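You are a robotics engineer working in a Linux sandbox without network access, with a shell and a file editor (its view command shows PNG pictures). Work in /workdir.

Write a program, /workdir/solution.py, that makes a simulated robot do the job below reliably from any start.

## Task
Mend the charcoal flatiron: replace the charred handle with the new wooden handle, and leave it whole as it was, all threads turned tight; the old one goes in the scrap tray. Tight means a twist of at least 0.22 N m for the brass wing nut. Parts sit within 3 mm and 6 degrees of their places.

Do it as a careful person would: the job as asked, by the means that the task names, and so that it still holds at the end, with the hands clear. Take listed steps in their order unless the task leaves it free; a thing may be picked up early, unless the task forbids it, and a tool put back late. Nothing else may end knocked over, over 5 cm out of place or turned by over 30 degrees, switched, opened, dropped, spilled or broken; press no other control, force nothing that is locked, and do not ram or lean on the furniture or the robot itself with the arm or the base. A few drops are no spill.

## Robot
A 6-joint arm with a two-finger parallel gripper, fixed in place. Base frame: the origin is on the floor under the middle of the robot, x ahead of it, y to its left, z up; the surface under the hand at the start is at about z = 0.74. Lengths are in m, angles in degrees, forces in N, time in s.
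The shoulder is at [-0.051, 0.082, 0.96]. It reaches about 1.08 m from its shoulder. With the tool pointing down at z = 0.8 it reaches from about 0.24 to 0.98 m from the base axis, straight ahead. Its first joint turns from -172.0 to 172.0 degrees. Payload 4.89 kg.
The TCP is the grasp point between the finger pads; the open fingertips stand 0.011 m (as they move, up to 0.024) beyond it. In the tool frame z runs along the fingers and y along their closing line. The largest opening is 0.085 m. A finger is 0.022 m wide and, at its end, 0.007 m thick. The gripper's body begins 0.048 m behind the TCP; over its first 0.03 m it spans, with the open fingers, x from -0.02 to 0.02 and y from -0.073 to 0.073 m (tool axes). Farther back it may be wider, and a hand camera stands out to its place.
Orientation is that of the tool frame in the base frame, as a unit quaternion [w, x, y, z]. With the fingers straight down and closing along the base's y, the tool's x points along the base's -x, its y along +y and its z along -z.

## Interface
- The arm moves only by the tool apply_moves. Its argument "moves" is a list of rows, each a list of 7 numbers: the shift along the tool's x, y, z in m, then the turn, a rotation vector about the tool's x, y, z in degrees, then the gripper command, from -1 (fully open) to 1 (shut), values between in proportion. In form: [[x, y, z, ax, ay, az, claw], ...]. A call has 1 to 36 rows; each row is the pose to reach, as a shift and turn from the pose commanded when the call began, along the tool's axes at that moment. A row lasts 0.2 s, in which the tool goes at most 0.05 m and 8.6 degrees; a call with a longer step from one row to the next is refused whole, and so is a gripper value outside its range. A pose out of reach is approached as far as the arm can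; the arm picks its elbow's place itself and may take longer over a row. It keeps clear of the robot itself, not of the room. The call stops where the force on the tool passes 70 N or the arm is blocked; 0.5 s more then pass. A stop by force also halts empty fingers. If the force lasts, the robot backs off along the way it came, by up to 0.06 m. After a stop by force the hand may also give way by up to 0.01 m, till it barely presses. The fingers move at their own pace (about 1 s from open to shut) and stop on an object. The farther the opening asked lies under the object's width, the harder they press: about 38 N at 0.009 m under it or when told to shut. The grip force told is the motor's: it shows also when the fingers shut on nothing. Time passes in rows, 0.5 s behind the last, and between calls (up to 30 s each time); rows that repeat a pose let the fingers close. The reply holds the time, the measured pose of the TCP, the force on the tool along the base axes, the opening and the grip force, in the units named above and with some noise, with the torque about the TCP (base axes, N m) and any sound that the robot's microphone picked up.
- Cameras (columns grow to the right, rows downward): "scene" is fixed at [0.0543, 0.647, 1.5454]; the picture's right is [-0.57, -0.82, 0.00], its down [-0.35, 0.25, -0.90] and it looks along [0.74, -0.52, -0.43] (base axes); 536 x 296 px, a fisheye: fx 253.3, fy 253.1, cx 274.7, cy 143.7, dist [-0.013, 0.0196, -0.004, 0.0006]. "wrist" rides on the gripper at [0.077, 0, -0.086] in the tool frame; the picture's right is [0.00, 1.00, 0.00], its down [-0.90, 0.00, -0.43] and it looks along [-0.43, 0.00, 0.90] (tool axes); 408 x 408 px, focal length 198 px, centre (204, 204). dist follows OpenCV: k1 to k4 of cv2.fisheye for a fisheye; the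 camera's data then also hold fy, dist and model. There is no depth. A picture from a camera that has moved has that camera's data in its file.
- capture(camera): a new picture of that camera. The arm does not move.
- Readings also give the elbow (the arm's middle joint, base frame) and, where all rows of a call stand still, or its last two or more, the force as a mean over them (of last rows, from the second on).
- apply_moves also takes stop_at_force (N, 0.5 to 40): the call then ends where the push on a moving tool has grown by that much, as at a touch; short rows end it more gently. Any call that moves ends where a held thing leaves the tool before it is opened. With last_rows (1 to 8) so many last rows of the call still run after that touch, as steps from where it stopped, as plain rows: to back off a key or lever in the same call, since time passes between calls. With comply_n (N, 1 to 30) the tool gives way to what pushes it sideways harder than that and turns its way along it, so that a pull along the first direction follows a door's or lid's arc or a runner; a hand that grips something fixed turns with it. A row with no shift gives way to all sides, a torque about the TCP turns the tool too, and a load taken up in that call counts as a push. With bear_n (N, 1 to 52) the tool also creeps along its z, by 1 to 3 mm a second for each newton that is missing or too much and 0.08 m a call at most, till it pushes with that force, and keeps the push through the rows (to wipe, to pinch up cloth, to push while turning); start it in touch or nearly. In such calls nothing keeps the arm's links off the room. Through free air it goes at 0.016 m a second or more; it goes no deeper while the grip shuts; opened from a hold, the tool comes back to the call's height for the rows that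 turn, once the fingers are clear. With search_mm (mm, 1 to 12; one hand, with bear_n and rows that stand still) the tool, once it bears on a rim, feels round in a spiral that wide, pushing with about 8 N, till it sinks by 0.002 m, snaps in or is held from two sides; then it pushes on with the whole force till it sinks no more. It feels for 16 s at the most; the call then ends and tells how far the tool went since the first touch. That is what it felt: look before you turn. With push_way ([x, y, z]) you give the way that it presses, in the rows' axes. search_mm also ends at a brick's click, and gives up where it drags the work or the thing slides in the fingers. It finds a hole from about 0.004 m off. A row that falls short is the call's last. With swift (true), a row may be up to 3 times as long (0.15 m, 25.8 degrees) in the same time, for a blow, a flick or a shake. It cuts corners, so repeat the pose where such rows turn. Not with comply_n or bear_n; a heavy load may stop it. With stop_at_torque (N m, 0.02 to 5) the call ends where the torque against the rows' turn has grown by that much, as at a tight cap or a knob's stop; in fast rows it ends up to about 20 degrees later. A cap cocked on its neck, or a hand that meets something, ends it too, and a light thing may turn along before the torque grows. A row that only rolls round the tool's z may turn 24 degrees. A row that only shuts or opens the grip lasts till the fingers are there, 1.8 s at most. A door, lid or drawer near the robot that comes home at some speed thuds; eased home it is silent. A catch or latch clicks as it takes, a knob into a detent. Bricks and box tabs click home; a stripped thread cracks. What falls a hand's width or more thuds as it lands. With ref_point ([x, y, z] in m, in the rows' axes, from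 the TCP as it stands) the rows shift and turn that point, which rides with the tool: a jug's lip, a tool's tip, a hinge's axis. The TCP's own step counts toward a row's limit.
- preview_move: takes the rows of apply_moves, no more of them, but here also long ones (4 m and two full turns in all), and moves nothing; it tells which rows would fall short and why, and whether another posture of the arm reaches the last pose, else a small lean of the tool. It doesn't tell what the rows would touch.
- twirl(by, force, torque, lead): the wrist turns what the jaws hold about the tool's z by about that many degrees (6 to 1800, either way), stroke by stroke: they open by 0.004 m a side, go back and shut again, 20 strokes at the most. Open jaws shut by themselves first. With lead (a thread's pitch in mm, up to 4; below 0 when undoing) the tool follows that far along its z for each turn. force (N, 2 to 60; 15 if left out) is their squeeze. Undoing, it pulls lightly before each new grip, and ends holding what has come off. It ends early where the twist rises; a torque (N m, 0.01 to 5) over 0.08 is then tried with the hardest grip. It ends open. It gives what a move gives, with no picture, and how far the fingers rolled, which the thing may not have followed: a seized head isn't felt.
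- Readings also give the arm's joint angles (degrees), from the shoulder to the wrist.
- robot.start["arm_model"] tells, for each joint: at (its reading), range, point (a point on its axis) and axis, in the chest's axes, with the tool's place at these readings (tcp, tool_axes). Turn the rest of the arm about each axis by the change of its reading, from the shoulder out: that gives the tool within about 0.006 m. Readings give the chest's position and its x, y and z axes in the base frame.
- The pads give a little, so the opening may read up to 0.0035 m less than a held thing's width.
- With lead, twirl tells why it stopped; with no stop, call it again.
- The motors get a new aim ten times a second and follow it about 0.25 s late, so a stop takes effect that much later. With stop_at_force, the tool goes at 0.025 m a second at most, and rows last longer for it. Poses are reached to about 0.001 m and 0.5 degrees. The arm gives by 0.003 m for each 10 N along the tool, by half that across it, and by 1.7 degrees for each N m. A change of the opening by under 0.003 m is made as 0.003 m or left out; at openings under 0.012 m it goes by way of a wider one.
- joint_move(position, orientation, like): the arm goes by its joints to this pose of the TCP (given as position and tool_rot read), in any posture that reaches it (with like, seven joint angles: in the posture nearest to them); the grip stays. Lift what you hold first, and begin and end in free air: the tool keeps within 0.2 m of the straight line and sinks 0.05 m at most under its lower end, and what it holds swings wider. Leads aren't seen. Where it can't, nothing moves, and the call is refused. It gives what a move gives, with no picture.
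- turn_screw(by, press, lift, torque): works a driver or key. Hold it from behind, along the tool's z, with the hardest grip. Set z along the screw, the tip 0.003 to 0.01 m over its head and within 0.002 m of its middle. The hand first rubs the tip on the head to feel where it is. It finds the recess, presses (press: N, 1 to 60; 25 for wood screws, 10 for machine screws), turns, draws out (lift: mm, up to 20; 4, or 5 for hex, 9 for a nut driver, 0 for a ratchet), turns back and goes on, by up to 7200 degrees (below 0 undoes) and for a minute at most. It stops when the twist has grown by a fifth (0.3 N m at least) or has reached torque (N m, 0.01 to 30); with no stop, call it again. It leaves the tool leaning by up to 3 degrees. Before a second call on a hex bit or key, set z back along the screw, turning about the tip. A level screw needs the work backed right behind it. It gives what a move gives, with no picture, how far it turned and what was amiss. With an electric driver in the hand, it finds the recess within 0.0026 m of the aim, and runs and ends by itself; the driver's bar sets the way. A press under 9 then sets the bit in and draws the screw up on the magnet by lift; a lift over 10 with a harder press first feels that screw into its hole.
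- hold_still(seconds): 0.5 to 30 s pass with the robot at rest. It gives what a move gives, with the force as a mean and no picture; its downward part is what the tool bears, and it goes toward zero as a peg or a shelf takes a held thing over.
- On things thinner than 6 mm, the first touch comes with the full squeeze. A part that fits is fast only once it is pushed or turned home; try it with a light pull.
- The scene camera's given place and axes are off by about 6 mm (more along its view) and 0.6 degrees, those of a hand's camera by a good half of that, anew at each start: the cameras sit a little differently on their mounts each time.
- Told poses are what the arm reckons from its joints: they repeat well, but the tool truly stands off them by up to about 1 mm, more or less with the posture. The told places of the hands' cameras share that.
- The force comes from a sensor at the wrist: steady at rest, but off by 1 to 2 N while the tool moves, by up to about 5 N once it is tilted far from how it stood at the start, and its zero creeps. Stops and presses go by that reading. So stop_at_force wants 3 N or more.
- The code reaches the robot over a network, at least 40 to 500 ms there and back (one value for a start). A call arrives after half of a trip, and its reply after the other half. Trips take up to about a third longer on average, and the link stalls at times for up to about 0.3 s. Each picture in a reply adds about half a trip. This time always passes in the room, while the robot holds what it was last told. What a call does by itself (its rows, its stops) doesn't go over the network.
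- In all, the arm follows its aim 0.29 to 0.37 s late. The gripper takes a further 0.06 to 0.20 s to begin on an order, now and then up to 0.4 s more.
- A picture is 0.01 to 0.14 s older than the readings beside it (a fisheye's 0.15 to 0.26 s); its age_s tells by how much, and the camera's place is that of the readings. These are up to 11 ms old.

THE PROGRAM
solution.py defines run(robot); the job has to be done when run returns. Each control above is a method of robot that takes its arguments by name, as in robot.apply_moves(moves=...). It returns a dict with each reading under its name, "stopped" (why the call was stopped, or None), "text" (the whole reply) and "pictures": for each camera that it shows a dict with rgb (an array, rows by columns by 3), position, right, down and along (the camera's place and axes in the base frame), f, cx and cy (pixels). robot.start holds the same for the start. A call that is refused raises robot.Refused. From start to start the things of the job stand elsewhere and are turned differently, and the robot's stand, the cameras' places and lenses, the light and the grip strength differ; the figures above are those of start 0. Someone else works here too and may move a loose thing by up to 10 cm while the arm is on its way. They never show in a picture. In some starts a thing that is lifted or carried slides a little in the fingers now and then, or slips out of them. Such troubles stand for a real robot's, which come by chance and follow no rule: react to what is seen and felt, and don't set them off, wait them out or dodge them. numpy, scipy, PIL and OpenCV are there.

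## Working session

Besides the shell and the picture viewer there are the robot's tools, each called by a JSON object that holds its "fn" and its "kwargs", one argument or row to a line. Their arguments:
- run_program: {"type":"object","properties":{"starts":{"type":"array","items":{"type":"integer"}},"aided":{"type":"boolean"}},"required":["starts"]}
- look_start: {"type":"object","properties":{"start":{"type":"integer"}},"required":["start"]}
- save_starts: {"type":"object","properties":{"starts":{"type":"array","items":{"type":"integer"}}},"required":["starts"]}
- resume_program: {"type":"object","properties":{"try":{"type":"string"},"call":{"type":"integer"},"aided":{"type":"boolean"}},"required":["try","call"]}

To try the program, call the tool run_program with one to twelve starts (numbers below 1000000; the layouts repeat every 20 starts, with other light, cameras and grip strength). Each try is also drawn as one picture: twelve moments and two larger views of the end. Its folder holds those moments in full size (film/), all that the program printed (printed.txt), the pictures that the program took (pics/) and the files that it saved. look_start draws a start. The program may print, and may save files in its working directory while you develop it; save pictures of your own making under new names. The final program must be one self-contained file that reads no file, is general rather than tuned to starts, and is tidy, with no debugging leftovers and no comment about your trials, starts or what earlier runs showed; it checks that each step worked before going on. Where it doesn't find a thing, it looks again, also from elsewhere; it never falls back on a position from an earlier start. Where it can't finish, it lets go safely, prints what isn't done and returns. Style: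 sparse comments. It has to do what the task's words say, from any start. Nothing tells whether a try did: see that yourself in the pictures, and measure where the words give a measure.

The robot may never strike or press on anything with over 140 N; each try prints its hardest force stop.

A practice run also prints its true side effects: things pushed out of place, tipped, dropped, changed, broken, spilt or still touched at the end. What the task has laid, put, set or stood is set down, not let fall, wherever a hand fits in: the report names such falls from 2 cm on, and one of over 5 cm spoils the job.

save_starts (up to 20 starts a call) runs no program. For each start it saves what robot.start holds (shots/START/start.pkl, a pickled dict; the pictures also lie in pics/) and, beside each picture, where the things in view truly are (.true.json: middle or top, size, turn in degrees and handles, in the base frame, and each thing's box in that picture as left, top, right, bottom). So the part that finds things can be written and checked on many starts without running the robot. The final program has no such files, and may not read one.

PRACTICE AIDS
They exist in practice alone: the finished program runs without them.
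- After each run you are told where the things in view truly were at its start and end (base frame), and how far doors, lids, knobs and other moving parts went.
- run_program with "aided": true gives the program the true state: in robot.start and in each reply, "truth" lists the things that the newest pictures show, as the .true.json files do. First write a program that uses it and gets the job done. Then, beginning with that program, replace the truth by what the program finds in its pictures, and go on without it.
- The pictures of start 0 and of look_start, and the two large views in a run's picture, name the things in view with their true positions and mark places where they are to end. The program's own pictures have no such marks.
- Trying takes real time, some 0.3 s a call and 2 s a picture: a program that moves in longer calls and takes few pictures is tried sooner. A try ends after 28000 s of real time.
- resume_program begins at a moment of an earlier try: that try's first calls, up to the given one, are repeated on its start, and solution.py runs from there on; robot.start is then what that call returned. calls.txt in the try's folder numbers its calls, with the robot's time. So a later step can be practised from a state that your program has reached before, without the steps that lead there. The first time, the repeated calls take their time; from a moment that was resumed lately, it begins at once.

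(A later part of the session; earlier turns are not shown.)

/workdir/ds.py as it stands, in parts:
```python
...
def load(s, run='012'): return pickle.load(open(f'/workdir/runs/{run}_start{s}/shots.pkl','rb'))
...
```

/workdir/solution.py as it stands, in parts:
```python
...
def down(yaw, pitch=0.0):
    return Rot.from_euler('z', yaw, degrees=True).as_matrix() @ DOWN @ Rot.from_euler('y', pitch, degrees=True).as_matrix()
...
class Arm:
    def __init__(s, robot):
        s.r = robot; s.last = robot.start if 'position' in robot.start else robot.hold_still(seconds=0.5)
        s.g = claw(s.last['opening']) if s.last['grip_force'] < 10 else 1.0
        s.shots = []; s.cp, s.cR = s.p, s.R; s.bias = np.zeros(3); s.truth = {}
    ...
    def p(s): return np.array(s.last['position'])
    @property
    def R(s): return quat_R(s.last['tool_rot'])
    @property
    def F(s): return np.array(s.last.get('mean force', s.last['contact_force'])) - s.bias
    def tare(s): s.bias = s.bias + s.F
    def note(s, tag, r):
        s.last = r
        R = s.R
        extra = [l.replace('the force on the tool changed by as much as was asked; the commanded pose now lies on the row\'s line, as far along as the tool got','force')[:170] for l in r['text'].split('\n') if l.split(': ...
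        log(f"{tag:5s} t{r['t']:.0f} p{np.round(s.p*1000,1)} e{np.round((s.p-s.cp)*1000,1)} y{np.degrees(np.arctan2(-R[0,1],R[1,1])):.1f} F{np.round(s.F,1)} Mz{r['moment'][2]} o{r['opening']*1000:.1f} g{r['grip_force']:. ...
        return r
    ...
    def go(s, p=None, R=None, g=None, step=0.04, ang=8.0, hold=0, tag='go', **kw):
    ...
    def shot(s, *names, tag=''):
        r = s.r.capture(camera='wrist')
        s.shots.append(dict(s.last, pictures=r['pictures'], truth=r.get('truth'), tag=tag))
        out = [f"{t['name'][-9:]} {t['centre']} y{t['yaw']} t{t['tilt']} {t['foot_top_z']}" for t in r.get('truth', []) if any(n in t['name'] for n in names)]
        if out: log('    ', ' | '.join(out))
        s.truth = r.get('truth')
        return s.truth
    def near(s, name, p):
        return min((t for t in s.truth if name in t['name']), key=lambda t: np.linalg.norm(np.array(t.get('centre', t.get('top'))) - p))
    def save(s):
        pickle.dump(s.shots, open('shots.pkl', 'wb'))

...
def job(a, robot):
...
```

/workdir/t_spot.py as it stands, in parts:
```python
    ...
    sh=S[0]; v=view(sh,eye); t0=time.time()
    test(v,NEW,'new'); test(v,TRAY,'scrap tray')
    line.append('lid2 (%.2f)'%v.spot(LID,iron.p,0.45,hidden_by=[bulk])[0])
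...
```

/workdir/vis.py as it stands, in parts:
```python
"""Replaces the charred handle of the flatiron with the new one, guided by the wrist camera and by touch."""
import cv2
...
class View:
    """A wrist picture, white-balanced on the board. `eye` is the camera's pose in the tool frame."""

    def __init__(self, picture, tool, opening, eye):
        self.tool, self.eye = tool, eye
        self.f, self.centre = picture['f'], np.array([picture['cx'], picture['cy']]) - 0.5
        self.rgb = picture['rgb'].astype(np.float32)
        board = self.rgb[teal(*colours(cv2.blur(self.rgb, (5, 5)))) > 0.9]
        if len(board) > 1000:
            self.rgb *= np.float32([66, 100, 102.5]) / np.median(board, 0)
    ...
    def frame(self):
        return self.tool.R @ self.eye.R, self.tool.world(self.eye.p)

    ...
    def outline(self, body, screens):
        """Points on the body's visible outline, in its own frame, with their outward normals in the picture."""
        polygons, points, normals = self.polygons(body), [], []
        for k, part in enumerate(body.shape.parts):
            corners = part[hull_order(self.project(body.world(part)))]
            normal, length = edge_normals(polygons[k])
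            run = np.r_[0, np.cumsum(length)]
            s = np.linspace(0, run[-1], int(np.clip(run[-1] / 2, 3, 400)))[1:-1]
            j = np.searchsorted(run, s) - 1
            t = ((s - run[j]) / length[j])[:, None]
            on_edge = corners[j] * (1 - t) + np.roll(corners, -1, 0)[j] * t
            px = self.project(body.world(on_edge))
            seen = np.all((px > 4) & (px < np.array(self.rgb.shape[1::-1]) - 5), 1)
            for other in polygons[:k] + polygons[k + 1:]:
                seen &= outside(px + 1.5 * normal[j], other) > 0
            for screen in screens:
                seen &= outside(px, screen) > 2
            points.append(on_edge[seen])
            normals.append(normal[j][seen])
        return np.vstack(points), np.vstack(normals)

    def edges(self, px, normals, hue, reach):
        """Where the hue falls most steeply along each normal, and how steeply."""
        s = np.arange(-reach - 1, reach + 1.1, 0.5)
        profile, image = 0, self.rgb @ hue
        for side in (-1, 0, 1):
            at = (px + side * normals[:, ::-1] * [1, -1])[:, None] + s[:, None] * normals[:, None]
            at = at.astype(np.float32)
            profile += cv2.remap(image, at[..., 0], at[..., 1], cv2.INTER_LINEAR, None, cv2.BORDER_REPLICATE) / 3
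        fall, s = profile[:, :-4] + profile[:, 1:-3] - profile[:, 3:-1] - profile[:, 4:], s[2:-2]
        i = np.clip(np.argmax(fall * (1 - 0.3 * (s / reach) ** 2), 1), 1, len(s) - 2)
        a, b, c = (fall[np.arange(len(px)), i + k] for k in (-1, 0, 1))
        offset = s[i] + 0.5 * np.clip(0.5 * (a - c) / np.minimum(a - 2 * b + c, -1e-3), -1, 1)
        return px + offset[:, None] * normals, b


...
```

```bash
mkdir -p /workdir/src && cd /workdir/src && cat > a_vision.py <<'E'
"""Replaces the flatiron's charred handle with the new one, guided by the wrist camera and by touch."""
import itertools

import cv2
import numpy as np
from scipy.spatial.transform import Rotation

MM = 0.001
UP = np.array([0.0, 0.0, 1.0])


class Mishap(Exception):
    """A step went wrong and has to be begun again."""


# ---------------------------------------------------------------- geometry

def rotation(x, y, z):
    return cv2.Rodrigues(np.radians(np.array([x, y, z], float)))[0]


def rotation_vector(R):
    return np.degrees(Rotation.from_matrix(R).as_rotvec())


def bearing(v):
    return np.degrees(np.arctan2(v[1], v[0]))


def wrap(angle, period=360):
    return (angle + period / 2) % period - period / 2


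def at_height(p, z):
    return np.array([p[0], p[1], z])


def apart(p, q):
    return np.hypot(p[0] - q[0], p[1] - q[1])


def ramp(x, zero, one):
    return np.clip((x - zero) / (one - zero), 0, 1)


class Pose:
    def __init__(self, R=np.eye(3), p=(0, 0, 0)):
        self.R, self.p = R, np.array(p, float)

    def __matmul__(self, other):
        return Pose(self.R @ other.R, self.world(other.p))

    def inverse(self):
        return Pose(self.R.T, -self.p @ self.R)

    def world(self, points):
        return np.asarray(points) @ self.R.T + self.p

    def local(self, points):
        return (np.asarray(points) - self.p) @ self.R

    def raised(self, height):
        return Pose(self.R, self.p + height * UP)

    def backed(self, distance):
        return Pose(self.R, self.world([0, 0, -distance]))

    @property
    def yaw(self):
        return bearing(self.R[:, 0])

    @property
    def tilt(self):
        return np.degrees(np.arccos(np.clip(self.R[2, 2], -1, 1)))


def level(yaw, p=(0, 0, 0)):
    return Pose(rotation(0, 0, yaw), p)


def tool_down(yaw, p=(0, 0, 0), lean=0):
    """The camera looks toward `yaw`; a positive lean raises it."""
    return Pose(rotation(0, 0, yaw) @ rotation(0, 180 + lean, 0), p)


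# ---------------------------------------------------------------- the things (sizes in mm)

def box(x0, x1, y, z0, z1):
    return prism([(x0, y), (x1, y)], z0, z1)


def prism(half_outline, z0, z1):
    return np.array([[x, side * y, z] for x, y in half_outline for side in (-1, 1) for z in (z0, z1)], float)


def mirrored(points, x_signs=(-1, 1)):
    return np.vstack([np.array(points, float) * [x, y, 1] for x in x_signs for y in (-1, 1)])


def disc(radius, z):
    a = np.arange(16) * np.pi / 8
    return np.column_stack([radius * np.cos(a), radius * np.sin(a), np.full(16, z)])


def colours(rgb):
    r, g, b = np.moveaxis(rgb, -1, 0)
    return (r - g) / (r + g + 4), (g - b) / (g + b + 4), (r + g + b) / 3


def teal(red, yellow, light):
    return ramp(red, -0.08, -0.14) * ramp(abs(yellow), 0.11, 0.07)


def brass(red, yellow, light):
    return ramp(yellow, 0.24, 0.36)


def lit_brass(red, yellow, light):
    return ramp(yellow, 0.24, 0.36) * ramp(red, 0.02, 0.07)


def wood(red, yellow, light):
    return ramp(red, 0.06, 0.10) * ramp(yellow, 0.37, 0.29)


def steel(red, yellow, light):
    return ramp(abs(red) + abs(yellow), 0.10, 0.05) * ramp(light, 65, 95)


def charcoal(red, yellow, light):
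    return ramp(abs(red) + abs(yellow), 0.17, 0.10) * ramp(light, 95, 75)


class Shape:
    """Convex parts, a test of their colour, and the RGB direction in which their outline stands out."""

    def __init__(self, name, parts, colour=None, hue=(0, 0, 0)):
        self.name, self.colour, self.hue = name, colour, np.float32(hue)
        self.parts = [part * MM for part in parts]


class Body(Pose):
    def __init__(self, shape, pose):
        super().__init__(pose.R, pose.p)
        self.shape, self.support = shape, 0.0

    def corners(self):
        return self.world(np.vstack(self.shape.parts))

    def distance(self, points):
        q = self.local(points)
        return np.min([np.linalg.norm(q - np.clip(q, part.min(0), part.max(0)), axis=-1)
                       for part in self.shape.parts], 0)


# The iron's origin lies midway between the tops of its posts, x toward the nose; other things' lie at their foot.
IRON = Shape('flatiron', [prism([(-87.6, 29.7), (-83.5, 45.5), (-54, 51.3), (-14, 52.4), (26, 48.4), (62, 38),
                                 (95, 20.8), (120.1, 1.5)], -45.2, -43.6), box(-92.5, -88, 23.5, -48, -45)],
             lit_brass, (0.5, 0.5, -1))
IRON_BULK = Shape('flatiron', [box(-95, 60, 54, -120, -40), box(60, 95, 38, -120, -40), box(95, 122, 21, -120, -20),
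                               box(-86, 86, 15, -40, 36)])
HANDLE_PARTS = [mirrored([(x, y, z) for x, y in ((81.1, 6.5), (79.7, 9.8), (76.3, 11.25)) for z in (0.1, 15.3)]),
                mirrored([(43, 10, 0), (43, 14.3, 4.3), (43, 14.3, 13), (43, 13, 18.5), (43, 9.8, 20.8),
                          (48, 11.25, 15.3), (48, 11.25, 0.1)])]
OLD = Shape('charred handle', HANDLE_PARTS, charcoal, (0, -1, 0))
NEW = Shape('new handle', HANDLE_PARTS, wood, (1, -1.3, 0.5))
WING = [(6, 2, 2.7), (14.6, 2, 6.7), (17.7, 2, 13), (17.2, 2, 15.5), (13.4, 2, 17.7), (6, 2, 8.4)]
NUT = Shape('wing nut', [np.vstack([disc(8, 0), disc(6.35, 10.1)]), mirrored(WING, [1]), mirrored(WING, [-1])],
            brass, (0.2, 0.2, -1))
TRAY = Shape('scrap tray', [box(-60, 60, 110, 20, 24)], steel)
BOARD = Shape('work board', [box(-318.1, 318.1, 128.3, 0, 0)], teal, (-1, 0.3, 0.7))

TABLE_GUESS = 0.74
BOARD_THICKNESS, POST_HEIGHT, LID_DROP, TRAY_FLOOR = 0.012, 0.120, 0.0436, 0.004
STUDS, STUD_HEIGHT = (-0.068, 0.068), 0.023
HANDLE_END, HANDLE_TOP, HANDLE_HALF_LENGTH = 0.016, 0.0208, 0.081
HANDLE_CORE = np.array([0, 0, HANDLE_TOP / 2])
PITCH, THREAD_TURNS = 0.001, 6


# ---------------------------------------------------------------- vision

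def hull_order(px):
    return cv2.convexHull(px.astype(np.float32), returnPoints=False)[:, 0]


def edge_normals(polygon):
    edge = np.roll(polygon, -1, 0) - polygon
    length = np.linalg.norm(edge, axis=1) + 1e-9
    return edge[:, ::-1] * [1, -1] / length[:, None], length


def outside(px, polygon):
    normals, _ = edge_normals(polygon)
    return (px @ normals.T - np.sum(normals * polygon, 1)).max(1)


class View:
    """A wrist picture, white-balanced on the board. `eye` is the camera's pose in the tool frame."""

    def __init__(self, picture, tool, opening, eye):
        self.tool, self.eye = tool, eye
        self.f, self.centre = picture['f'], np.array([picture['cx'], picture['cy']]) - 0.5
        self.rgb = picture['rgb'].astype(np.float32)
        board = self.rgb[teal(*colours(cv2.blur(self.rgb, (5, 5)))) > 0.9]
        if len(board) > 1000:
            self.rgb *= np.float32([66, 100, 102.5]) / np.median(board, 0)
        gap = [0, opening / MM / 2, 0]
        finger = [box(-11, 11, 4, 0, 25) + gap + [0, 4, 0], box(-18, 18, 20, -48, -8) + gap + [0, 20, 0]]
        hand = [part * [1, side, 1] for part in finger for side in (-1, 1)] + [box(-30, 30, 75, -70, -46)]
        self.screens = self.polygons(Body(Shape('hand', hand), tool))

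    def project(self, points):
        q = (self.tool @ self.eye).local(points)
        return self.centre + self.f * q[:, :2] / np.maximum(q[:, 2:], 0.005)

    def cast(self, px, z):
        camera = self.tool @ self.eye
        rays = np.column_stack([(px - self.centre) / self.f, np.ones(len(px))]) @ camera.R.T
        return camera.p + rays * (z - camera.p[2]) / np.minimum(rays[:, 2:], -0.05)

    def polygons(self, body):
        return [px[hull_order(px)] for px in (self.project(body.world(part)) for part in body.shape.parts)]

    def likeness(self, colour, hidden_by=()):
        image = colour(*colours(cv2.GaussianBlur(self.rgb, (0, 0), 0.8))).astype(np.float32)
        for polygon in self.screens + [polygon for body in hidden_by for polygon in self.polygons(body)]:
            cv2.fillConvexPoly(image, np.int32(np.clip(polygon, -9999, 9999)), 0)
        return image

    def spots(self, shape, near, span, least, hidden_by=()):
        """Rough level poses within `span` of `near` where the shape's footprint has its colour, best first."""
        size = max(np.linalg.norm(part[:, :2], axis=1).max() for part in shape.parts)
        cell, heights = min(size / 14, 0.003), shape.parts[0][:, 2]
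        steps = np.arange(-span - size, span + size, cell)
        x, y = np.meshgrid(steps, steps)
        plane = near + np.stack([x, y, 0 * x + (2 * heights.max() + heights.min()) / 3], -1)
        px = self.project(plane.reshape(-1, 3)).astype(np.float32).reshape(*x.shape, 2)
        plan = cv2.remap(self.likeness(shape.colour, hidden_by), px[..., 0], px[..., 1], cv2.INTER_LINEAR)
        half, score, yaws = int(size / cell) + 6, np.zeros_like(plan), np.zeros_like(plan)
        for yaw in range(0, 360 if shape is IRON else 180, 5):
            footprint = np.zeros((2 * half + 1, 2 * half + 1), np.float32)
            for part in shape.parts:
                px = level(yaw).world(part)[:, :2] / cell + half
                cv2.fillConvexPoly(footprint, np.int32(16 * px[hull_order(px)]), 1, shift=4)
            rim = cv2.dilate(footprint, np.ones((11, 11))) - cv2.dilate(footprint, np.ones((3, 3)))
            match = cv2.filter2D(plan, -1, footprint / footprint.sum() - rim / rim.sum())
            yaws[match > score] = yaw
            score = np.maximum(score, match)
        score[np.hypot(x, y) > span] = 0
        for _ in range(4):
            i = np.unravel_index(score.argmax(), score.shape)
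            if score[i] > least:
                yield Body(shape, level(yaws[i], at_height(plane[i], near[2])))
            score[np.hypot(x - x[i], y - y[i]) < size] = 0

    def outline(self, body, screens):
        """Points on the body's visible outline, in its own frame, with their outward normals in the picture."""
        polygons, points, normals = self.polygons(body), [], []
        for k, part in enumerate(body.shape.parts):
            corners = part[hull_order(self.project(body.world(part)))]
            normal, length = edge_normals(polygons[k])
            run = np.r_[0, np.cumsum(length)]
            s = np.linspace(0, run[-1], int(np.clip(run[-1] / 2, 12, 400)))[1:-1]
            j = np.searchsorted(run, s) - 1
            t = ((s - run[j]) / length[j])[:, None]
            on_edge = corners[j] * (1 - t) + np.roll(corners, -1, 0)[j] * t
            px = self.project(body.world(on_edge))
            seen = np.all((px > 4) & (px < np.array(self.rgb.shape[1::-1]) - 5), 1)
            for other in polygons[:k] + polygons[k + 1:]:
                seen &= outside(px + 1.5 * normal[j], other) > 0
            for screen in screens:
                seen &= outside(px, screen) > 2
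            points.append(on_edge[seen])
            normals.append(normal[j][seen])
        return np.vstack(points), np.vstack(normals)

    def edges(self, px, normals, hue, reach):
        """Where the hue falls most steeply along each normal, and how steeply."""
        s = np.arange(-reach - 1, reach + 1.1, 0.5)
        profile, image = 0, self.rgb @ hue
        for side in (-1, 0, 1):
            at = np.float32((px + side * normals[:, ::-1] * [1, -1])[:, None] + s[:, None] * normals[:, None])
            profile += cv2.remap(image, at[..., 0], at[..., 1], cv2.INTER_LINEAR, None, cv2.BORDER_REPLICATE) / 3
        fall, s = profile[:, :-4] + profile[:, 1:-3] - profile[:, 3:-1] - profile[:, 4:], s[2:-2]
        i = np.clip(np.argmax(fall * (1 - 0.3 * (s / reach) ** 2), 1), 1, len(s) - 2)
        a, b, c = (fall[np.arange(len(px)), i + k] for k in (-1, 0, 1))
        offset = s[i] + 0.5 * np.clip(0.5 * (a - c) / np.minimum(a - 2 * b + c, -1e-3), -1, 1)
        return px + offset[:, None] * normals, b


def fit(views, bodies, slack, reaches=(7, 4, 2.5, 2)):
    """Moves bodies till their outlines lie on the pictures' edges; `support` is the share that then does.

    `bodies` run from front to back. `slack` holds, for those that may move (the camera may be one), the
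    likely error along and about their own axes, in mm and degrees.
    """
    start = {body: Pose(body.R, body.p) for body in slack}
    x = np.zeros(6 * len(slack))

    def misfit(x, marks):
        for body, d in zip(slack, x.reshape(-1, 6)):
            d = d * slack[body]
            body.R, body.p = start[body].R @ rotation(*d[3:]), start[body].world(d[:3] * MM)
        return np.concatenate([[]] + [np.sum((view.project(body.world(points)) - found) * normals, 1)
                                      for view, body, points, normals, found in marks])

    for reach in reaches:
        marks, expected = [], dict.fromkeys(slack, 5)
        for view in views:
            screens = list(view.screens)
            for body in bodies:
                points, normals = view.outline(body, screens) if body in slack else ([], [])
                if len(points):
                    found, strength = view.edges(view.project(body.world(points)), normals, body.shape.hue, reach)
                    clear = strength > 14
                    marks.append((view, body, points[clear], normals[clear], found[clear]))
                    expected[body] += len(points)
                screens += view.polygons(body)
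        for _ in range(4):
            r = misfit(x, marks)
            J = np.column_stack([(misfit(x + 0.01 * e, marks) - r) / 0.01 for e in np.eye(len(x))])
            weighted = J.T / (1 + (5 * r / reach) ** 2)
            x -= np.linalg.solve(weighted @ J + np.eye(len(x)), weighted @ r + x)
        misfit(x, marks)
    for body in slack:
        body.support = np.sum(abs(misfit(x, [mark for mark in marks if mark[1] is body])) < 0.7) / expected[body]


def best_fit(views, shape, guesses, slack, hidden_by=(), reaches=(7, 4, 2.5, 2)):
    bodies = [Body(shape, guess) for guess in guesses]
    for body in bodies:
        fit(views, [*hidden_by, body], {body: slack}, reaches)
    return max(bodies, key=lambda body: body.support, default=Body(shape, Pose()))
E
cat > b_arm.py <<'E'


# ---------------------------------------------------------------- the arm

SHUT, PINCH, WIDE, FULL = 0.0, 0.026, 0.047, 0.085
FINGERTIP = 0.024
ROLL_LIMIT = 168


def jaw(width):
    return float(np.clip(1 - 2 * width / FULL, -1, 1))


def roll_steps(start, end):
    return np.linspace(start, end, int(abs(end - start) / 23) + 2)[1:]


class Arm:
    """Keeps track of the commanded pose (`aim`), which the rows of each call start from."""

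    def __init__(self, robot):
        self.robot, self.reading = robot, robot.start
        self.aim, self.width, self.zero = self.tool, FULL, np.zeros(3)
        self.shoulder = np.add(robot.start['chest position'], robot.start['arm_model']['point'][0])
        self.cruise = TABLE_GUESS + 0.3
        picture = robot.start['pictures']['wrist']
        axes = Rotation.from_matrix(np.column_stack([picture[key] for key in ('right', 'down', 'along')]))
        self.eye = self.tool.inverse() @ Pose(axes.as_matrix(), picture['position'])

    @property
    def tool(self):
        w, x, y, z = self.reading['tool_rot']
        return Pose(Rotation.from_quat([x, y, z, w]).as_matrix(), self.reading['position'])

    @property
    def force(self):
        return self.reading.get('mean force', self.reading['contact_force']) - self.zero

    @property
    def wrist(self):
        return self.reading['joint angles'][-1]

    @property
    def gripping(self):
        return self.reading['grip_force'] > 10 and self.reading['opening'] > 0.008

    def tare(self):
        self.zero = self.zero + self.force

    def posture(self, pose):
        """The forearm's end and the last joint's angle at this pose of the tool."""
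        z = pose.R[:, 2]
        wrist = pose.p - 0.242 * z - self.shoulder
        swing = bearing(wrist) - np.degrees(np.arcsin(0.1333 / max(np.hypot(*wrist[:2]), 0.14)))
        across = level(swing).R[:, 1]
        link = np.cross(z, across) / np.linalg.norm(np.cross(z, across))
        angle = np.degrees(np.arctan2(z @ np.cross(pose.R[:, 0], link), -link @ pose.R[:, 0]))
        return self.shoulder + wrist - 0.0997 * link - 0.1333 * across, angle

    def reaches(self, pose):
        end, angle = self.posture(pose)
        return np.linalg.norm(end - self.shoulder) < 0.803 and abs(angle) < ROLL_LIMIT + 3

    def run(self, rows, **options):
        """Returns why the call was stopped, if it was."""
        self.reading = self.robot.apply_moves(moves=[[*map(float, row[:6]), jaw(row[6])] for row in rows], **options)
        *last, self.width = rows[-1]
        shift, stopped = np.array(last[:3], float), self.reading['stopped']
        if not stopped:
            self.aim = self.aim @ Pose(rotation(*last[3:]), shift)
        elif "row's line" in self.reading['text'] and shift @ shift > MM ** 2:
            self.aim = self.aim @ Pose(p=shift * (shift @ self.aim.local(self.tool.p)) / (shift @ shift))
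        else:
            self.aim = self.tool
        if stopped and not options:
            raise Mishap(stopped)
        return stopped

    def move(self, pose, width=None, step=0.04, settle=0, **options):
        change = self.aim.inverse() @ pose
        way = np.r_[change.p, rotation_vector(change.R)]
        distance = np.linalg.norm(change.p)
        n = int(max(distance / step, np.linalg.norm(way[3:]) / 8)) + 1
        if n + settle > 36:
            halfway = self.aim @ Pose(rotation(*way[3:] / 2), way[:3] / 2)
            return self.move(halfway, width, step, **options) or self.move(pose, width, step, settle, **options)
        width = self.width if width is None else width
        stopped = self.run([[*way * min(k / n, 1), width] for k in range(1, n + settle + 1)], **options)
        if not stopped and distance > 0.03:
            error = self.aim.inverse() @ self.tool
            if np.linalg.norm(error.p) > 0.006:
                self.aim = self.tool
                raise Mishap('the arm fell short')
            self.aim = self.aim @ Pose(rotation(*rotation_vector(error.R) / 4), error.p / 4)
        return stopped

    def roll(self, angle, settle=0):
        angles = [*roll_steps(0, angle)] + [angle] * settle
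        self.run([[0, 0, 0, 0, 0, a, self.width] for a in angles])

    def jaws(self, width):
        self.run([[0, 0, 0, 0, 0, 0, width]] * 3)

    def rise(self, height):
        if self.aim.p[2] < height - 0.003:
            self.move(Pose(self.aim.R, at_height(self.aim.p, height)))

    def travel(self, pose, width=None, height=0):
        """Up to a safe height, across, and down to the pose."""
        above = Pose(pose.R, at_height(pose.p, max(height, self.cruise, pose.p[2])))
        self.rise(max(height, self.cruise))
        if self.aim.p[2] > above.p[2] + 0.1:
            self.move(Pose(self.aim.R, at_height(self.aim.p, above.p[2])))
        roll = self.posture(above)[1] - self.wrist
        while abs(roll) > 50:
            self.roll(np.clip(roll, -175, 175))
            roll -= np.clip(roll, -175, 175)
        self.move(above, width)
        if above.p[2] > pose.p[2] + MM:
            self.move(pose)

    def bear(self, force, limit):
        """Steps down till the tool bears this force, or up if it is a pull; False if it doesn't within the limit."""
        for _ in range(round(limit / (1.5 * MM))):
            if self.force[2] / force > 1:
                break
            self.move(self.aim.raised(-np.sign(force) * 1.5 * MM), settle=3)
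        return self.force[2] / force > 1

    def touch(self, depth, force=2.5, step=1.5 * MM):
        """Lowers the tool by at most `depth`, till it bears on something."""
        goal, held = self.aim.raised(-depth), self.gripping
        while self.aim.p[2] > goal.p[2] + MM:
            self.move(goal, step=step, settle=2, stop_at_force=force + 1.5)
            if held and not self.gripping:
                raise Mishap('the held thing slipped out')
            if self.bear(force, 4.5 * MM):
                return True
        return False

    def look(self):
        self.reading = self.robot.hold_still(seconds=0.5)
        picture = self.robot.capture(camera='wrist')['pictures']['wrist']
        return View(picture, self.tool, self.reading['opening'], self.eye)

    def look_from(self, yaw, p, width=FULL):
        """Looks from as near to this place as the arm reaches."""
        pose = tool_down(yaw, p)
        for _ in range(60):
            if abs(self.posture(pose)[1]) > ROLL_LIMIT:
                pose = pose @ level(-15 * np.sign(self.posture(pose)[1]))
            elif not self.reaches(pose):
                pose.p[:2] += 0.02 * (self.shoulder - pose.p)[:2]
        self.travel(pose, width)
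        return self.look()
E
cat > c_job.py <<'E'


# ---------------------------------------------------------------- the job

NUT_GRIP = 0.0285  # of the TCP above a nut's foot
WING_LAG = 24  # degrees that the wings trail a grip on the hub
START_ANGLE = 28  # a nut started with its wings at this angle ends tight with them along the handle
TIGHT = 0.36
LYING = (4, 4, 1, 0, 0, 8)
LOOSE = (8, 8, 8, 8, 8, 8)


def handle_grip(lean, yaw=0):
    """The tool in the frame of a lying handle, with the fingertips just clear of what it lies on."""
    R = tool_down(yaw, lean=lean).R
    dip = FINGERTIP * np.cos(np.radians(lean)) + 0.011 * abs(np.sin(np.radians(lean)))
    return Pose(R, at_height(-0.015 * R[:, 2], dip + 0.002))


def as_it_lies(handle):
    """A frame along the handle, under its middle, with z as near to up as can be."""
    pitch = -np.degrees(np.arcsin(handle.R[2, 0]))
    R = rotation(0, 0, handle.yaw) @ rotation(0, pitch if abs(pitch) > 2.5 else 0, 0)
    half_height = max(HANDLE_CORE[2] * abs(handle.R[2, 2]), 0.0143 * abs(handle.R[2, 1]))
    return Pose(R, handle.world(HANDLE_CORE) - half_height * R[:, 2])


def straightened(tool, point):
    """Takes a slight lean out of a tool pose, about a point in the tool frame."""
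    if tool.tilt < 177:
        return tool
    upright = tool_down(tool.yaw + 180)
    return Pose(upright.R, tool.world(point) - upright.world(point))


class Job:
    def __init__(self, robot):
        self.arm = Arm(robot)
        self.iron = self.board = self.tray = None
        self.lying = []
        self.held = None  # a body in the tool frame

    def run(self):
        steps = [('finding the flatiron', self.find_iron), ('measuring it', self.calibrate)]
        steps += [('taking a wing nut off', lambda x=x: self.remove_nut(x)) for x in STUDS]
        steps += [('putting the charred handle in the tray', self.scrap_old_handle),
                  ('fitting the new handle', self.fit_new_handle)]
        steps += [('screwing a wing nut on tight', lambda x=x: self.fit_nut(x)) for x in STUDS]
        for k, (name, step) in enumerate(steps):
            if not self.attempt(name, step):
                print('Not done:', '; '.join(name for name, _ in steps[k:]))
                return
        print('The flatiron is mended.')

    def attempt(self, name, step):
        """Repeats a step, each time from an empty hand, till it reports its end."""
        for _ in range(7):
            try:
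                if step():
                    return True
            except (Mishap, self.arm.robot.Refused) as mishap:
                print(f'While {name}: {mishap}')
                self.withdraw()
        return False

    def withdraw(self):
        arm = self.arm
        for _ in range(3):
            try:
                if self.held and arm.gripping:
                    arm.rise(arm.cruise)
                    self.put_aside()
                break
            except (Mishap, arm.robot.Refused) as mishap:
                print(f'While putting a thing down: {mishap}')
        try:
            if self.held and arm.gripping:
                arm.touch(arm.aim.p[2] - self.board.p[2], step=0.004)
            self.held = None
            arm.jaws(max(WIDE, arm.reading['opening']))
            arm.rise(arm.cruise)
        except (Mishap, arm.robot.Refused) as mishap:
            print(f'While withdrawing: {mishap}')

    # ------------------------------------------------------------ finding things

    def stud(self, x, height=HANDLE_END):
        return self.iron.world([x, 0, height])

    def fittings(self, iron):
        return [Body(NUT, iron @ Pose(p=[x, 0, HANDLE_END])) for x in STUDS] + [Body(OLD, iron)]

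    def outward(self):
        across = self.iron.R[:, 1]
        return across * np.sign(across @ (self.iron.p - self.arm.shoulder))

    def spot_iron(self, view, near, span, height_slack):
        for iron in view.spots(IRON, near, span, 0.35):
            fit([view], self.fittings(iron) + [iron], {iron: (10, 10, height_slack, 0, 0, 8)}, (10, 6, 4))
            fit([view], self.fittings(iron) + [iron], {iron: (3, 3, height_slack, 0, 0, 2)}, (4, 2))
            if iron.support > 0.7:
                return iron

    def find_iron(self):
        arm, board_height = self.arm, TABLE_GUESS + BOARD_THICKNESS
        self.iron, sweep = None, bearing(arm.aim.p - arm.shoulder)
        view = arm.look()
        for k in range(12):
            rows, columns = np.nonzero(view.likeness(teal) > 0.8)
            if len(rows) > 200 and k % 4 < 3:
                place = np.median(view.cast(np.column_stack([columns, rows]), board_height), 0)
            else:
                sweep += 45 if sweep < 90 else -200
                place = level(sweep, arm.shoulder).world([0.6, 0, 0])
            self.swing_to(bearing(place - arm.shoulder))
            view = arm.look_from(bearing(place - arm.shoulder), at_height(place, TABLE_GUESS + 0.3))
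            self.iron = self.spot_iron(view, at_height(view.tool.p, board_height + POST_HEIGHT), 0.3, 20)
            if self.iron:
                arm.cruise = self.iron.p[2] + 0.08
                return True
        raise Mishap('no flatiron is in sight')

    def swing_to(self, direction):
        """Goes round the shoulder, not across it."""
        arm = self.arm
        while abs(left := direction - bearing(arm.aim.p - arm.shoulder)) > 60:
            turn = level(50 * np.sign(left), arm.shoulder)
            arm.travel(turn @ Pose(arm.aim.R, arm.aim.p - arm.shoulder))

    def overview(self, along=0.0, across=0.0):
        outward = self.outward()
        return self.arm.look_from(bearing(outward), self.iron.world([along, 0, 0.168]) + (across - 0.03) * outward)

    def survey(self, height_slack=0):
        """Looks over the board and notes where the iron, the board and the things on it are."""
        view = self.overview()
        iron = self.spot_iron(view, self.iron.p, 0.2, height_slack)
        if not iron:
            height = self.iron.p[2]
            self.find_iron()
            self.iron.p[2] = height
            raise Mishap('the flatiron was not in its place')
        self.iron, floor = iron, iron.p - POST_HEIGHT * UP
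        bulk = [Body(IRON_BULK, iron)]
        board = best_fit([view], BOARD, view.spots(BOARD, floor, 0.2, 0.2), (20, 20, 0, 0, 0, 8), bulk, (14, 8, 4, 2))
        self.board = board if board.support > 0.6 else self.board
        if not self.board:
            raise Mishap('the work board was not made out')
        self.tray = next(view.spots(TRAY, floor, 0.4, 0.45, bulk), self.tray)
        self.lying = [body for shape in (NEW, NUT) for body in self.detect(view, shape)]
        return view

    def overviews(self):
        yield self.survey()
        for along, across in ((0.2, 0), (0.15, 0.14), (-0.15, 0.14), (-0.2, 0), (-0.1, -0.14), (0.15, -0.14)):
            yield self.overview(along, across)

    def floor_at(self, p):
        on_board = self.board.distance(at_height(p, self.board.p[2])) < MM
        return at_height(p, self.board.p[2] - (0 if on_board else BOARD_THICKNESS))

    def detect(self, view, shape):
        """The things of this shape that lie on the board or near it."""
        bulk, found = [Body(IRON_BULK, self.iron)], []
        for rough in view.spots(shape, at_height(view.tool.p, self.board.p[2]), 0.42, 0.25, bulk):
            body = best_fit([view], shape, [rough], LOOSE, bulk)
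            if body.support > 0.5 and self.board.distance(body.p) < 0.15:
                found.append(body)
        return sorted(found, key=lambda body: -body.support)

    def track_iron(self, view, in_front=()):
        iron = Body(IRON, self.iron)
        fit([view], [*in_front, *self.fittings(iron), iron], {iron: (2, 2, 0, 0, 0, 1)})
        if iron.support < 0.6:
            raise Mishap('the flatiron has moved')
        self.iron = iron

    def calibrate(self):
        """Finds the camera's true pose on the hand from four views, and the iron's height by touch."""
        arm = self.arm
        views = [self.survey(height_slack=20)]
        iron, board = self.iron, self.board
        for wrist, x in ((-135, -0.06), (-45, 0.06), (45, 0.06), (135, -0.06)):
            place = self.stud(x, 0.085)
            views.append(arm.look_from(arm.posture(tool_down(0, place))[1] - wrist, place))
        bodies = self.fittings(iron) + [iron, board]
        fit(views, bodies, {iron: (8, 8, 8, 0, 0, 3), board: (8, 8, 8, 0, 0, 3), arm.eye: (5, 5, 2, 1, 1, 1)})
        arm.move(Pose(arm.aim.R, self.stud(0, 0.085)), SHUT)
        arm.move(Pose(arm.aim.R, self.stud(0, HANDLE_TOP + FINGERTIP + 0.018)), settle=3)
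        arm.tare()
        touched = arm.touch(0.036)
        iron.p[2] = arm.tool.p[2] - HANDLE_TOP - FINGERTIP - 0.0004
        board.p[2] = iron.p[2] - POST_HEIGHT
        arm.rise(arm.cruise)
        if touched:
            fit(views, bodies, {iron: (8, 8, 0, 0, 0, 3), board: (8, 8, 0, 0, 0, 3), arm.eye: (5, 5, 9, 1, 1, 1)})
        if not touched or iron.support < 0.8:
            raise Mishap('the views and the touch do not agree')
        arm.cruise = iron.p[2] + 0.08
        return True

    def find_handle(self, shape):
        """Finds a handle, then tells from two sides which way up it lies."""
        for view in self.overviews():
            found = self.detect(view, shape)
            for drop in (0, LID_DROP):
                guesses = view.spots(shape, self.iron.p - drop * UP, 0.07, 0.3)
                found.append(best_fit([view], shape, guesses, LOOSE))
            rough = max(found, key=lambda body: body.support)
            if rough.support < 0.5:
                continue
            lying = as_it_lies(rough)
            across = lying.R[:, 1] * np.sign(lying.R[:, 1] @ (rough.p - self.arm.shoulder))
            place = at_height(rough.p, max(self.arm.cruise, rough.p[2] + 0.09))
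            height = place[2] + 0.086 - rough.p[2]
            views = [self.arm.look_from(bearing(across), place + (0.077 - slope * height) * across)
                     for slope in (0.7, -0.2)]
            core = Pose(lying.R, rough.world(HANDLE_CORE))
            guesses = [core @ Pose(rotation(roll, 0, 0)) @ Pose(p=-HANDLE_CORE) for roll in (0, 90, 180, 270)]
            on_iron = Body(IRON_BULK, self.iron).distance(rough.p) < 0.01
            handle = best_fit(views, shape, guesses, LOOSE, [] if on_iron else [Body(IRON_BULK, self.iron)])
            if handle.support < 0.6:
                raise Mishap(f'the {shape.name} was not made out from close by')
            self.lying = [body for body in self.lying if body.shape is not shape]
            return handle
        raise Mishap(f'the {shape.name} is not in sight')

    def seated(self, handle):
        ends = self.iron.local(handle.world([[x, 0, 0] for x in STUDS]))
        return handle.support > 0.6 and handle.tilt < 8 and np.all(abs(abs(ends) - [STUDS[1], 0, 0]) < 3 * MM)

    def nut_on(self, x, view):
        guesses = [level(self.iron.yaw + yaw, self.stud(x, HANDLE_END + lift))
                   for yaw in range(0, 180, 20) for lift in (0, 0.004)]
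        nut = best_fit([view], NUT, guesses, (0.4, 0.4, 2, 0, 0, 12), reaches=(5, 3, 2))
        return nut if nut.support > 0.5 else None

    def look_at_stud(self, x):
        view = self.arm.look_from(bearing(self.outward()), self.stud(x, 0.07), WIDE)
        self.arm.tare()
        self.track_iron(view)
        return self.nut_on(x, view)

    # ------------------------------------------------------------ picking and placing

    def room(self, tool, load):
        """The least gap between the hand, with its load, and the things around."""
        side = np.array([(0, 27, 18, 8), (0, 27, 0, 8), (0, 40, -25, 18), (0, 52, -65, 22)])
        middle = [(0, 0, -70, 30), (77, 0, -90, 28), (0, 0, -130, 45), (0, 0, -190, 45), (0, 0, -242, 60)]
        balls = np.vstack([side, side * [1, -1, 1, 1], middle]) * MM
        points, radii = tool.world(balls[:, :3]), balls[:, 3]
        if load:
            corners = Body(load.shape, tool @ load).corners()
            points, radii = np.vstack([points, corners]), np.r_[radii, np.full(len(corners), 0.02)]
        things = [Body(IRON_BULK, self.iron), self.tray, *self.lying]
        return min(np.min(thing.distance(points) - radii) for thing in things if thing)

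    def choose(self, options, load=None):
        """Of (cost, tool poses, ...), the cheapest that the arm reaches with room to spare."""
        best, least = None, np.inf
        for option in sorted(options, key=lambda option: option[0]):
            cost, tools = option[:2]
            if cost >= least:
                break
            cruising = [Pose(tool.R, at_height(tool.p, self.arm.cruise)) for tool in tools]
            if all(self.arm.reaches(tool) for tool in tools + cruising):
                cost += 100 * max(0, 0.015 - min(self.room(tool, load) for tool in tools))
                if cost < least:
                    best, least = option, cost
        if not best:
            raise Mishap('there is no way to reach it')
        return best[1:]

    def take(self, body, tool, slack, shut):
        """Grips the body with the tool at this pose, after a last look from just above it."""
        arm = self.arm
        arm.travel(tool.backed(0.05), WIDE)
        bulk = Body(IRON_BULK, self.iron)
        seen = best_fit([arm.look()], body.shape, [body], slack, [bulk] if bulk.distance(body.p) > 0.01 else [])
        if seen.support < 0.55 or apart(seen.p, body.p) > 0.008:
            raise Mishap(f'the {body.shape.name} has moved')
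        tool = level(wrap(seen.yaw - body.yaw), seen.p) @ Pose(tool.R, tool.p - body.p)
        arm.move(tool.backed(0.035))
        arm.move(tool, step=0.004, stop_at_force=6)
        if np.linalg.norm(arm.aim.p - tool.p) > 0.012:
            arm.move(tool.backed(0.05))
            raise Mishap(f'the fingers met something beside the {body.shape.name}')
        arm.jaws(shut)
        if not arm.gripping:
            raise Mishap(f'the fingers missed the {body.shape.name}')
        self.held = Body(body.shape, arm.tool.inverse() @ seen)

    def look_at_held(self):
        """Measures how the held thing sits in the fingers now."""
        arm, held = self.arm, self.held
        view = arm.look()
        if not arm.gripping:
            raise Mishap(f'the {held.shape.name} slipped out')
        arm.tare()
        axes = abs(held.R.T)
        slack = np.r_[axes @ [4, 1, 3], axes @ [2, 6, 1.5]]
        pads, slide = Pose(p=[0, 0, 0.015]), 0.003 if held.shape is NUT else 0.006
        seen = Body(held.shape, Pose())
        for shifts, leans in (([0], [0]), (range(-3, 4), [0, -10, 10, -22, 22])):
            guesses = [view.tool @ pads @ Pose(rotation(0, lean, 0), [slide * shift, 0, 0]) @ pads.inverse() @ held
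                       for shift in shifts for lean in leans]
            other = best_fit([view], held.shape, guesses, slack)
            seen = other if other.support > seen.support + 0.04 else seen
            if seen.support > 0.85:
                break
        if seen.support < 0.55:
            raise Mishap(f'the {held.shape.name} was not made out in the fingers')
        self.held = Body(held.shape, view.tool.inverse() @ seen)
        return view, seen

    def set_down(self, tool, height=0):
        """Lowers the held thing onto what lies under it at this pose of the tool, and lets go."""
        arm = self.arm
        arm.travel(tool.raised(0.04), height=height)
        arm.move(tool.raised(0.012), settle=3)
        arm.tare()
        if not arm.touch(0.035):
            raise Mishap('nothing was felt under the held thing')
        placed = Body(self.held.shape, arm.tool @ self.held)
        arm.move(arm.aim.raised(0.7 * MM))
        self.held = None
        arm.jaws(WIDE)
        arm.move(arm.aim.backed(0.07), step=0.015)
        return placed

    def places(self, margin):
        """Places on the board, at least `margin` inside its edges."""
        half = BOARD.parts[0].max(0) - margin
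        return [self.board.world([x, y, 0]) for x in np.linspace(-half[0], half[0], 25)
                for y in np.linspace(-half[1], half[1], 7)]

    def put_aside(self):
        """Lays the held thing on a free part of the board: a nut on its foot, a handle flat."""
        arm, held, options = self.arm, self.held, []
        now = Body(held.shape, arm.aim @ held)
        lying = (now if held.shape is NUT else as_it_lies(now)).inverse() @ arm.aim
        for place, yaw in itertools.product(self.places(0.028), range(0, 360, 90)):
            tool = level(self.board.yaw + yaw, place) @ lying
            corners = Body(held.shape, tool @ held).corners()
            if self.board.distance(np.column_stack([corners[:, :2], np.full(len(corners), place[2])])).max() < MM:
                options.append((apart(place, self.iron.p) + apart(place, arm.shoulder), [tool]))
        (tool,), = self.choose(options, held)
        self.lying.append(self.set_down(tool))

    # ------------------------------------------------------------ the wing nuts

    def stroke(self, nut, sense, most, by_hub=False, pull=0.0):
        """Grips the nut anew and turns it; sense 1 tightens. Returns the nut's new pose and the angle."""
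        arm = self.arm
        back = arm.aim.yaw - nut.yaw - (0 if by_hub else 90)
        start = wrap(sense * (arm.wrist + back) + ROLL_LIMIT - 90, 180) - ROLL_LIMIT + 90
        back, angle = sense * start - arm.wrist, min(most, ROLL_LIMIT - start)
        end, shut = back + sense * angle, SHUT if by_hub else PINCH
        x, y, z = arm.aim.local(nut.p + NUT_GRIP * UP)
        rows = [[0, 0, 0, 0, 0, 0, WIDE], [x, y, z, 0, 0, 0, WIDE]]
        rows += [[x, y, z, 0, 0, a, WIDE] for a in [*roll_steps(0, back), back]]
        rows += [[x, y, z, 0, 0, back, shut], [x, y, z - pull, 0, 0, back, shut]]
        rows += [[x, y, z - pull, 0, 0, a, shut] for a in [*roll_steps(back, end), end, end, end]]
        arm.run(rows)
        recentred = nut.p + at_height(np.clip(arm.force, -6, 6) * 0.08 * MM, -sense * angle / 360 * PITCH)
        return level(nut.yaw - sense * angle, recentred), angle

    def wings_held(self):
        return self.arm.gripping and self.arm.reading['opening'] > 0.0335

    def let_go_and_look(self, x):
        self.arm.jaws(WIDE)
        self.arm.move(Pose(self.arm.aim.R, self.stud(x, 0.06)))
        view = self.arm.look()
        self.arm.tare()
        self.track_iron(view)
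        nut = self.nut_on(x, view)
        if not nut:
            raise Mishap('the wing nut was not made out on its stud')
        return nut

    def remove_nut(self, x):
        arm = self.arm
        self.survey()
        nut = self.look_at_stud(x)
        if not nut:
            return not self.nut_on(x, arm.look_from(self.iron.yaw, self.stud(x, 0.07), WIDE))
        self.stroke(nut, -1, WING_LAG + 40, by_hub=True)
        nut = self.let_go_and_look(x)
        for _ in range(2 * THREAD_TURNS + 6):
            nut, _ = self.stroke(nut, -1, 180, pull=2 * MM)
            if not self.wings_held():
                raise Mishap('the fingers slid off the wings')
            if not arm.bear(-2, 4.5 * MM):
                break
            arm.move(Pose(arm.aim.R, nut.p + NUT_GRIP * UP))
        else:
            raise Mishap('the wing nut does not come off')
        self.held = Body(NUT, tool_down(90, NUT_GRIP * UP).inverse())
        if arm.move(arm.aim.raised(0.01), step=2 * MM, stop_at_force=8) and arm.force[2] < -4:
            self.held = None
            raise Mishap('the wing nut is still on its thread')
        arm.rise(arm.cruise)
        self.look_at_held()
        self.put_aside()
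        return True

    def take_nut(self, near):
        for view in self.overviews():
            nuts = self.detect(view, NUT)
            if nuts:
                break
        else:
            raise Mishap('no loose wing nut is in sight')
        rough = min(nuts, key=lambda nut: apart(nut.p, near))
        self.lying = [body for body in self.lying if apart(body.p, rough.p) > 0.015]
        place = view.cast(view.project(rough.p[None]), self.floor_at(rough.p)[2])[0]
        nut = Body(NUT, level(rough.yaw, place))
        (tool,), = self.choose([(0, [nut @ tool_down(yaw, NUT_GRIP * UP)]) for yaw in (90, -90)])
        self.take(nut, tool, (4, 4, 0, 0, 0, 10), PINCH)

    def start_nut(self, x):
        """Sets the held nut on the stud and turns it till the thread holds. Returns its pose and the angle."""
        arm = self.arm
        for _ in range(3):
            tool = level(self.iron.yaw + START_ANGLE, self.stud(x, STUD_HEIGHT)) @ self.held.inverse()
            wings = START_ANGLE + (0 if -ROLL_LIMIT < arm.posture(tool)[1] < 180 - ROLL_LIMIT else 180)

            def on_stud():
                nut = level(self.iron.yaw + wings, self.stud(x, STUD_HEIGHT))
                return straightened(nut @ self.held.inverse(), self.held.p)

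            arm.travel(on_stud().raised(0.012), height=arm.cruise)
            view, seen = self.look_at_held()
            self.track_iron(view, [seen])
            if seen.tilt > 12 or abs(self.held.p[0]) > 0.006 or not self.wings_held():
                raise Mishap('the wing nut sits askew in the fingers')
            arm.move(on_stud().raised(0.005))
            if not arm.touch(0.012, force=3, step=MM):
                raise Mishap('the stud was not felt under the wing nut')
            angle, axis, start = min(150, ROLL_LIMIT - arm.wrist), self.stud(x), arm.aim
            arc = [start.inverse() @ level(-a, axis) @ Pose(start.R, start.p - axis)
                   for a in [*np.linspace(0, angle, 20)[1:], angle, angle]]
            arm.run([[*step.p, *rotation_vector(step.R), PINCH] for step in arc])
            pressed = arm.aim
            if arm.bear(-2.5, 7.5 * MM):
                arm.move(pressed.raised(MM))
                self.held = None
                return level(self.iron.yaw + wings - angle, self.stud(x, STUD_HEIGHT - 1.4 * MM)), angle
        raise Mishap('the thread does not catch')

    def tighten(self, x):
        """Turns the nut by its hub till it is tight, and on to where the wings lie along the handle if that is near."""
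        arm = self.arm
        for _ in range(2 * THREAD_TURNS + 4):
            nut = self.let_go_and_look(x)
            self.stroke(nut, 1, 10, by_hub=True)
            while arm.gripping and arm.wrist < ROLL_LIMIT - 3:
                twist = arm.reading['moment'][2]
                to_line = (arm.aim.yaw + WING_LAG - self.iron.yaw) % 180
                if twist > TIGHT and (twist > 0.75 or not 2 < to_line < 25):
                    return
                step = 20 if twist < 0.12 else np.clip(to_line, 2, 7)
                arm.roll(min(step, ROLL_LIMIT - arm.wrist), settle=2)
        raise Mishap('the wing nut does not get tight')

    def fit_nut(self, x):
        arm = self.arm
        self.survey()
        if not self.look_at_stud(x):
            self.take_nut(self.stud(x))
            nut, turned = self.start_nut(x)
            while (left := 360 * THREAD_TURNS - 40 - turned) > 30:
                nut, angle = self.stroke(nut, 1, min(180, left))
                turned += angle
                if not self.wings_held() or arm.reading['moment'][2] > 0.15:
                    break
        self.tighten(x)
        nut = self.let_go_and_look(x)
        arm.rise(arm.cruise + 0.03)
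        if abs(nut.p[2] - self.stud(x)[2]) > 2.5 * MM:
            raise Mishap('the wing nut is not down on the handle')
        return True

    # ------------------------------------------------------------ the handles

    def take_handle(self, handle, targets):
        """Takes the handle with a grip that also reaches one of the targets; returns that target."""
        lying, options = as_it_lies(handle), []
        for lean, yaw, target in itertools.product((0, -15, 15, -25, 30), (0, 180), targets):
            grip = handle_grip(lean, yaw)
            options.append((abs(lean) / 50, [lying @ grip, target @ grip], target))
        (tool, _), target = self.choose(options)
        self.take(handle, tool, (3, 3, 1, 0, 0, 3), SHUT)
        self.arm.move(self.arm.aim.raised(0.03), step=0.005)
        return target

    def in_tray(self, handle):
        corners = self.tray.local(handle.corners())
        return handle.support > 0.6 and np.all(corners < [0.06, 0.11, 0.04]) and np.all(corners[:, :2] > [-0.06, -0.11])

    def scrap_old_handle(self):
        arm = self.arm
        handle = self.find_handle(OLD)
        if not self.tray:
            views = self.overviews()
            self.tray = next((tray for view in views for tray in view.spots(TRAY, self.board.p, 0.6, 0.45)), None)
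            raise Mishap('the tray was not in sight')
        if self.in_tray(handle):
            return True
        if self.seated(handle):
            handle = Body(OLD, self.iron)
        targets = [self.tray @ level(yaw, TRAY_FLOOR * UP) for yaw in (90, -90)]
        target = self.take_handle(handle, targets)
        lying = (arm.aim.inverse() @ as_it_lies(arm.aim @ self.held))
        arm.travel(Pose((target @ lying.inverse()).R, at_height((target @ lying.inverse()).p, arm.cruise)))
        before = self.held
        view, seen = self.look_at_held()
        self.tray = next(view.spots(TRAY, self.tray.p, 0.15, 0.3, [seen]), None)
        if not self.tray:
            raise Mishap('the tray has moved')
        yaw = target.yaw + wrap(self.tray.yaw + 90 - target.yaw, 180)
        target = level(yaw, self.tray.p + TRAY_FLOOR * UP)
        placed = self.set_down(target @ (self.held @ before.inverse() @ lying).inverse())
        return self.in_tray(best_fit([arm.look()], OLD, [placed], LOOSE))

    def turn_over(self, handle):
        """Stands a handle that lies wrong on its end, grips it again from its top side and lays it down."""
        arm, lying = self.arm, as_it_lies(handle)
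        leaning = [lying @ handle_grip(45, yaw) for yaw in (0, 180)]
        (tool,), = self.choose([(0, [tool]) for tool in leaning])
        self.take(handle, tool, (3, 3, 1, 0, 0, 3), SHUT)
        arm.move(arm.aim.raised(0.03), step=0.005)
        self.look_at_held()
        ahead = np.sign(self.held.R[2, 0])
        on_end = Pose(rotation(0, 90 * ahead, 0), HANDLE_HALF_LENGTH * UP) @ Pose(p=-HANDLE_CORE)
        regrip, options = handle_grip(45, 180 if ahead > 0 else 0), []
        for place, yaw in itertools.product(self.places(0.04)[::3], range(0, 360, 30)):
            standing = level(yaw, place) @ on_end
            tools = [standing @ self.held.inverse(), standing @ regrip]
            cost = apart(place, handle.p) + 10 * max(0, 0.2 - apart(place, self.iron.p))
            options.append((cost, tools, standing))
        (first, second), standing = self.choose(options)
        high = arm.cruise + 0.06
        self.set_down(first, high)
        arm.travel(second.backed(0.08), height=high)
        self.take(Body(NEW, standing), second, (3, 3, 3, 0, 0, 0), SHUT)
        arm.rise(high)
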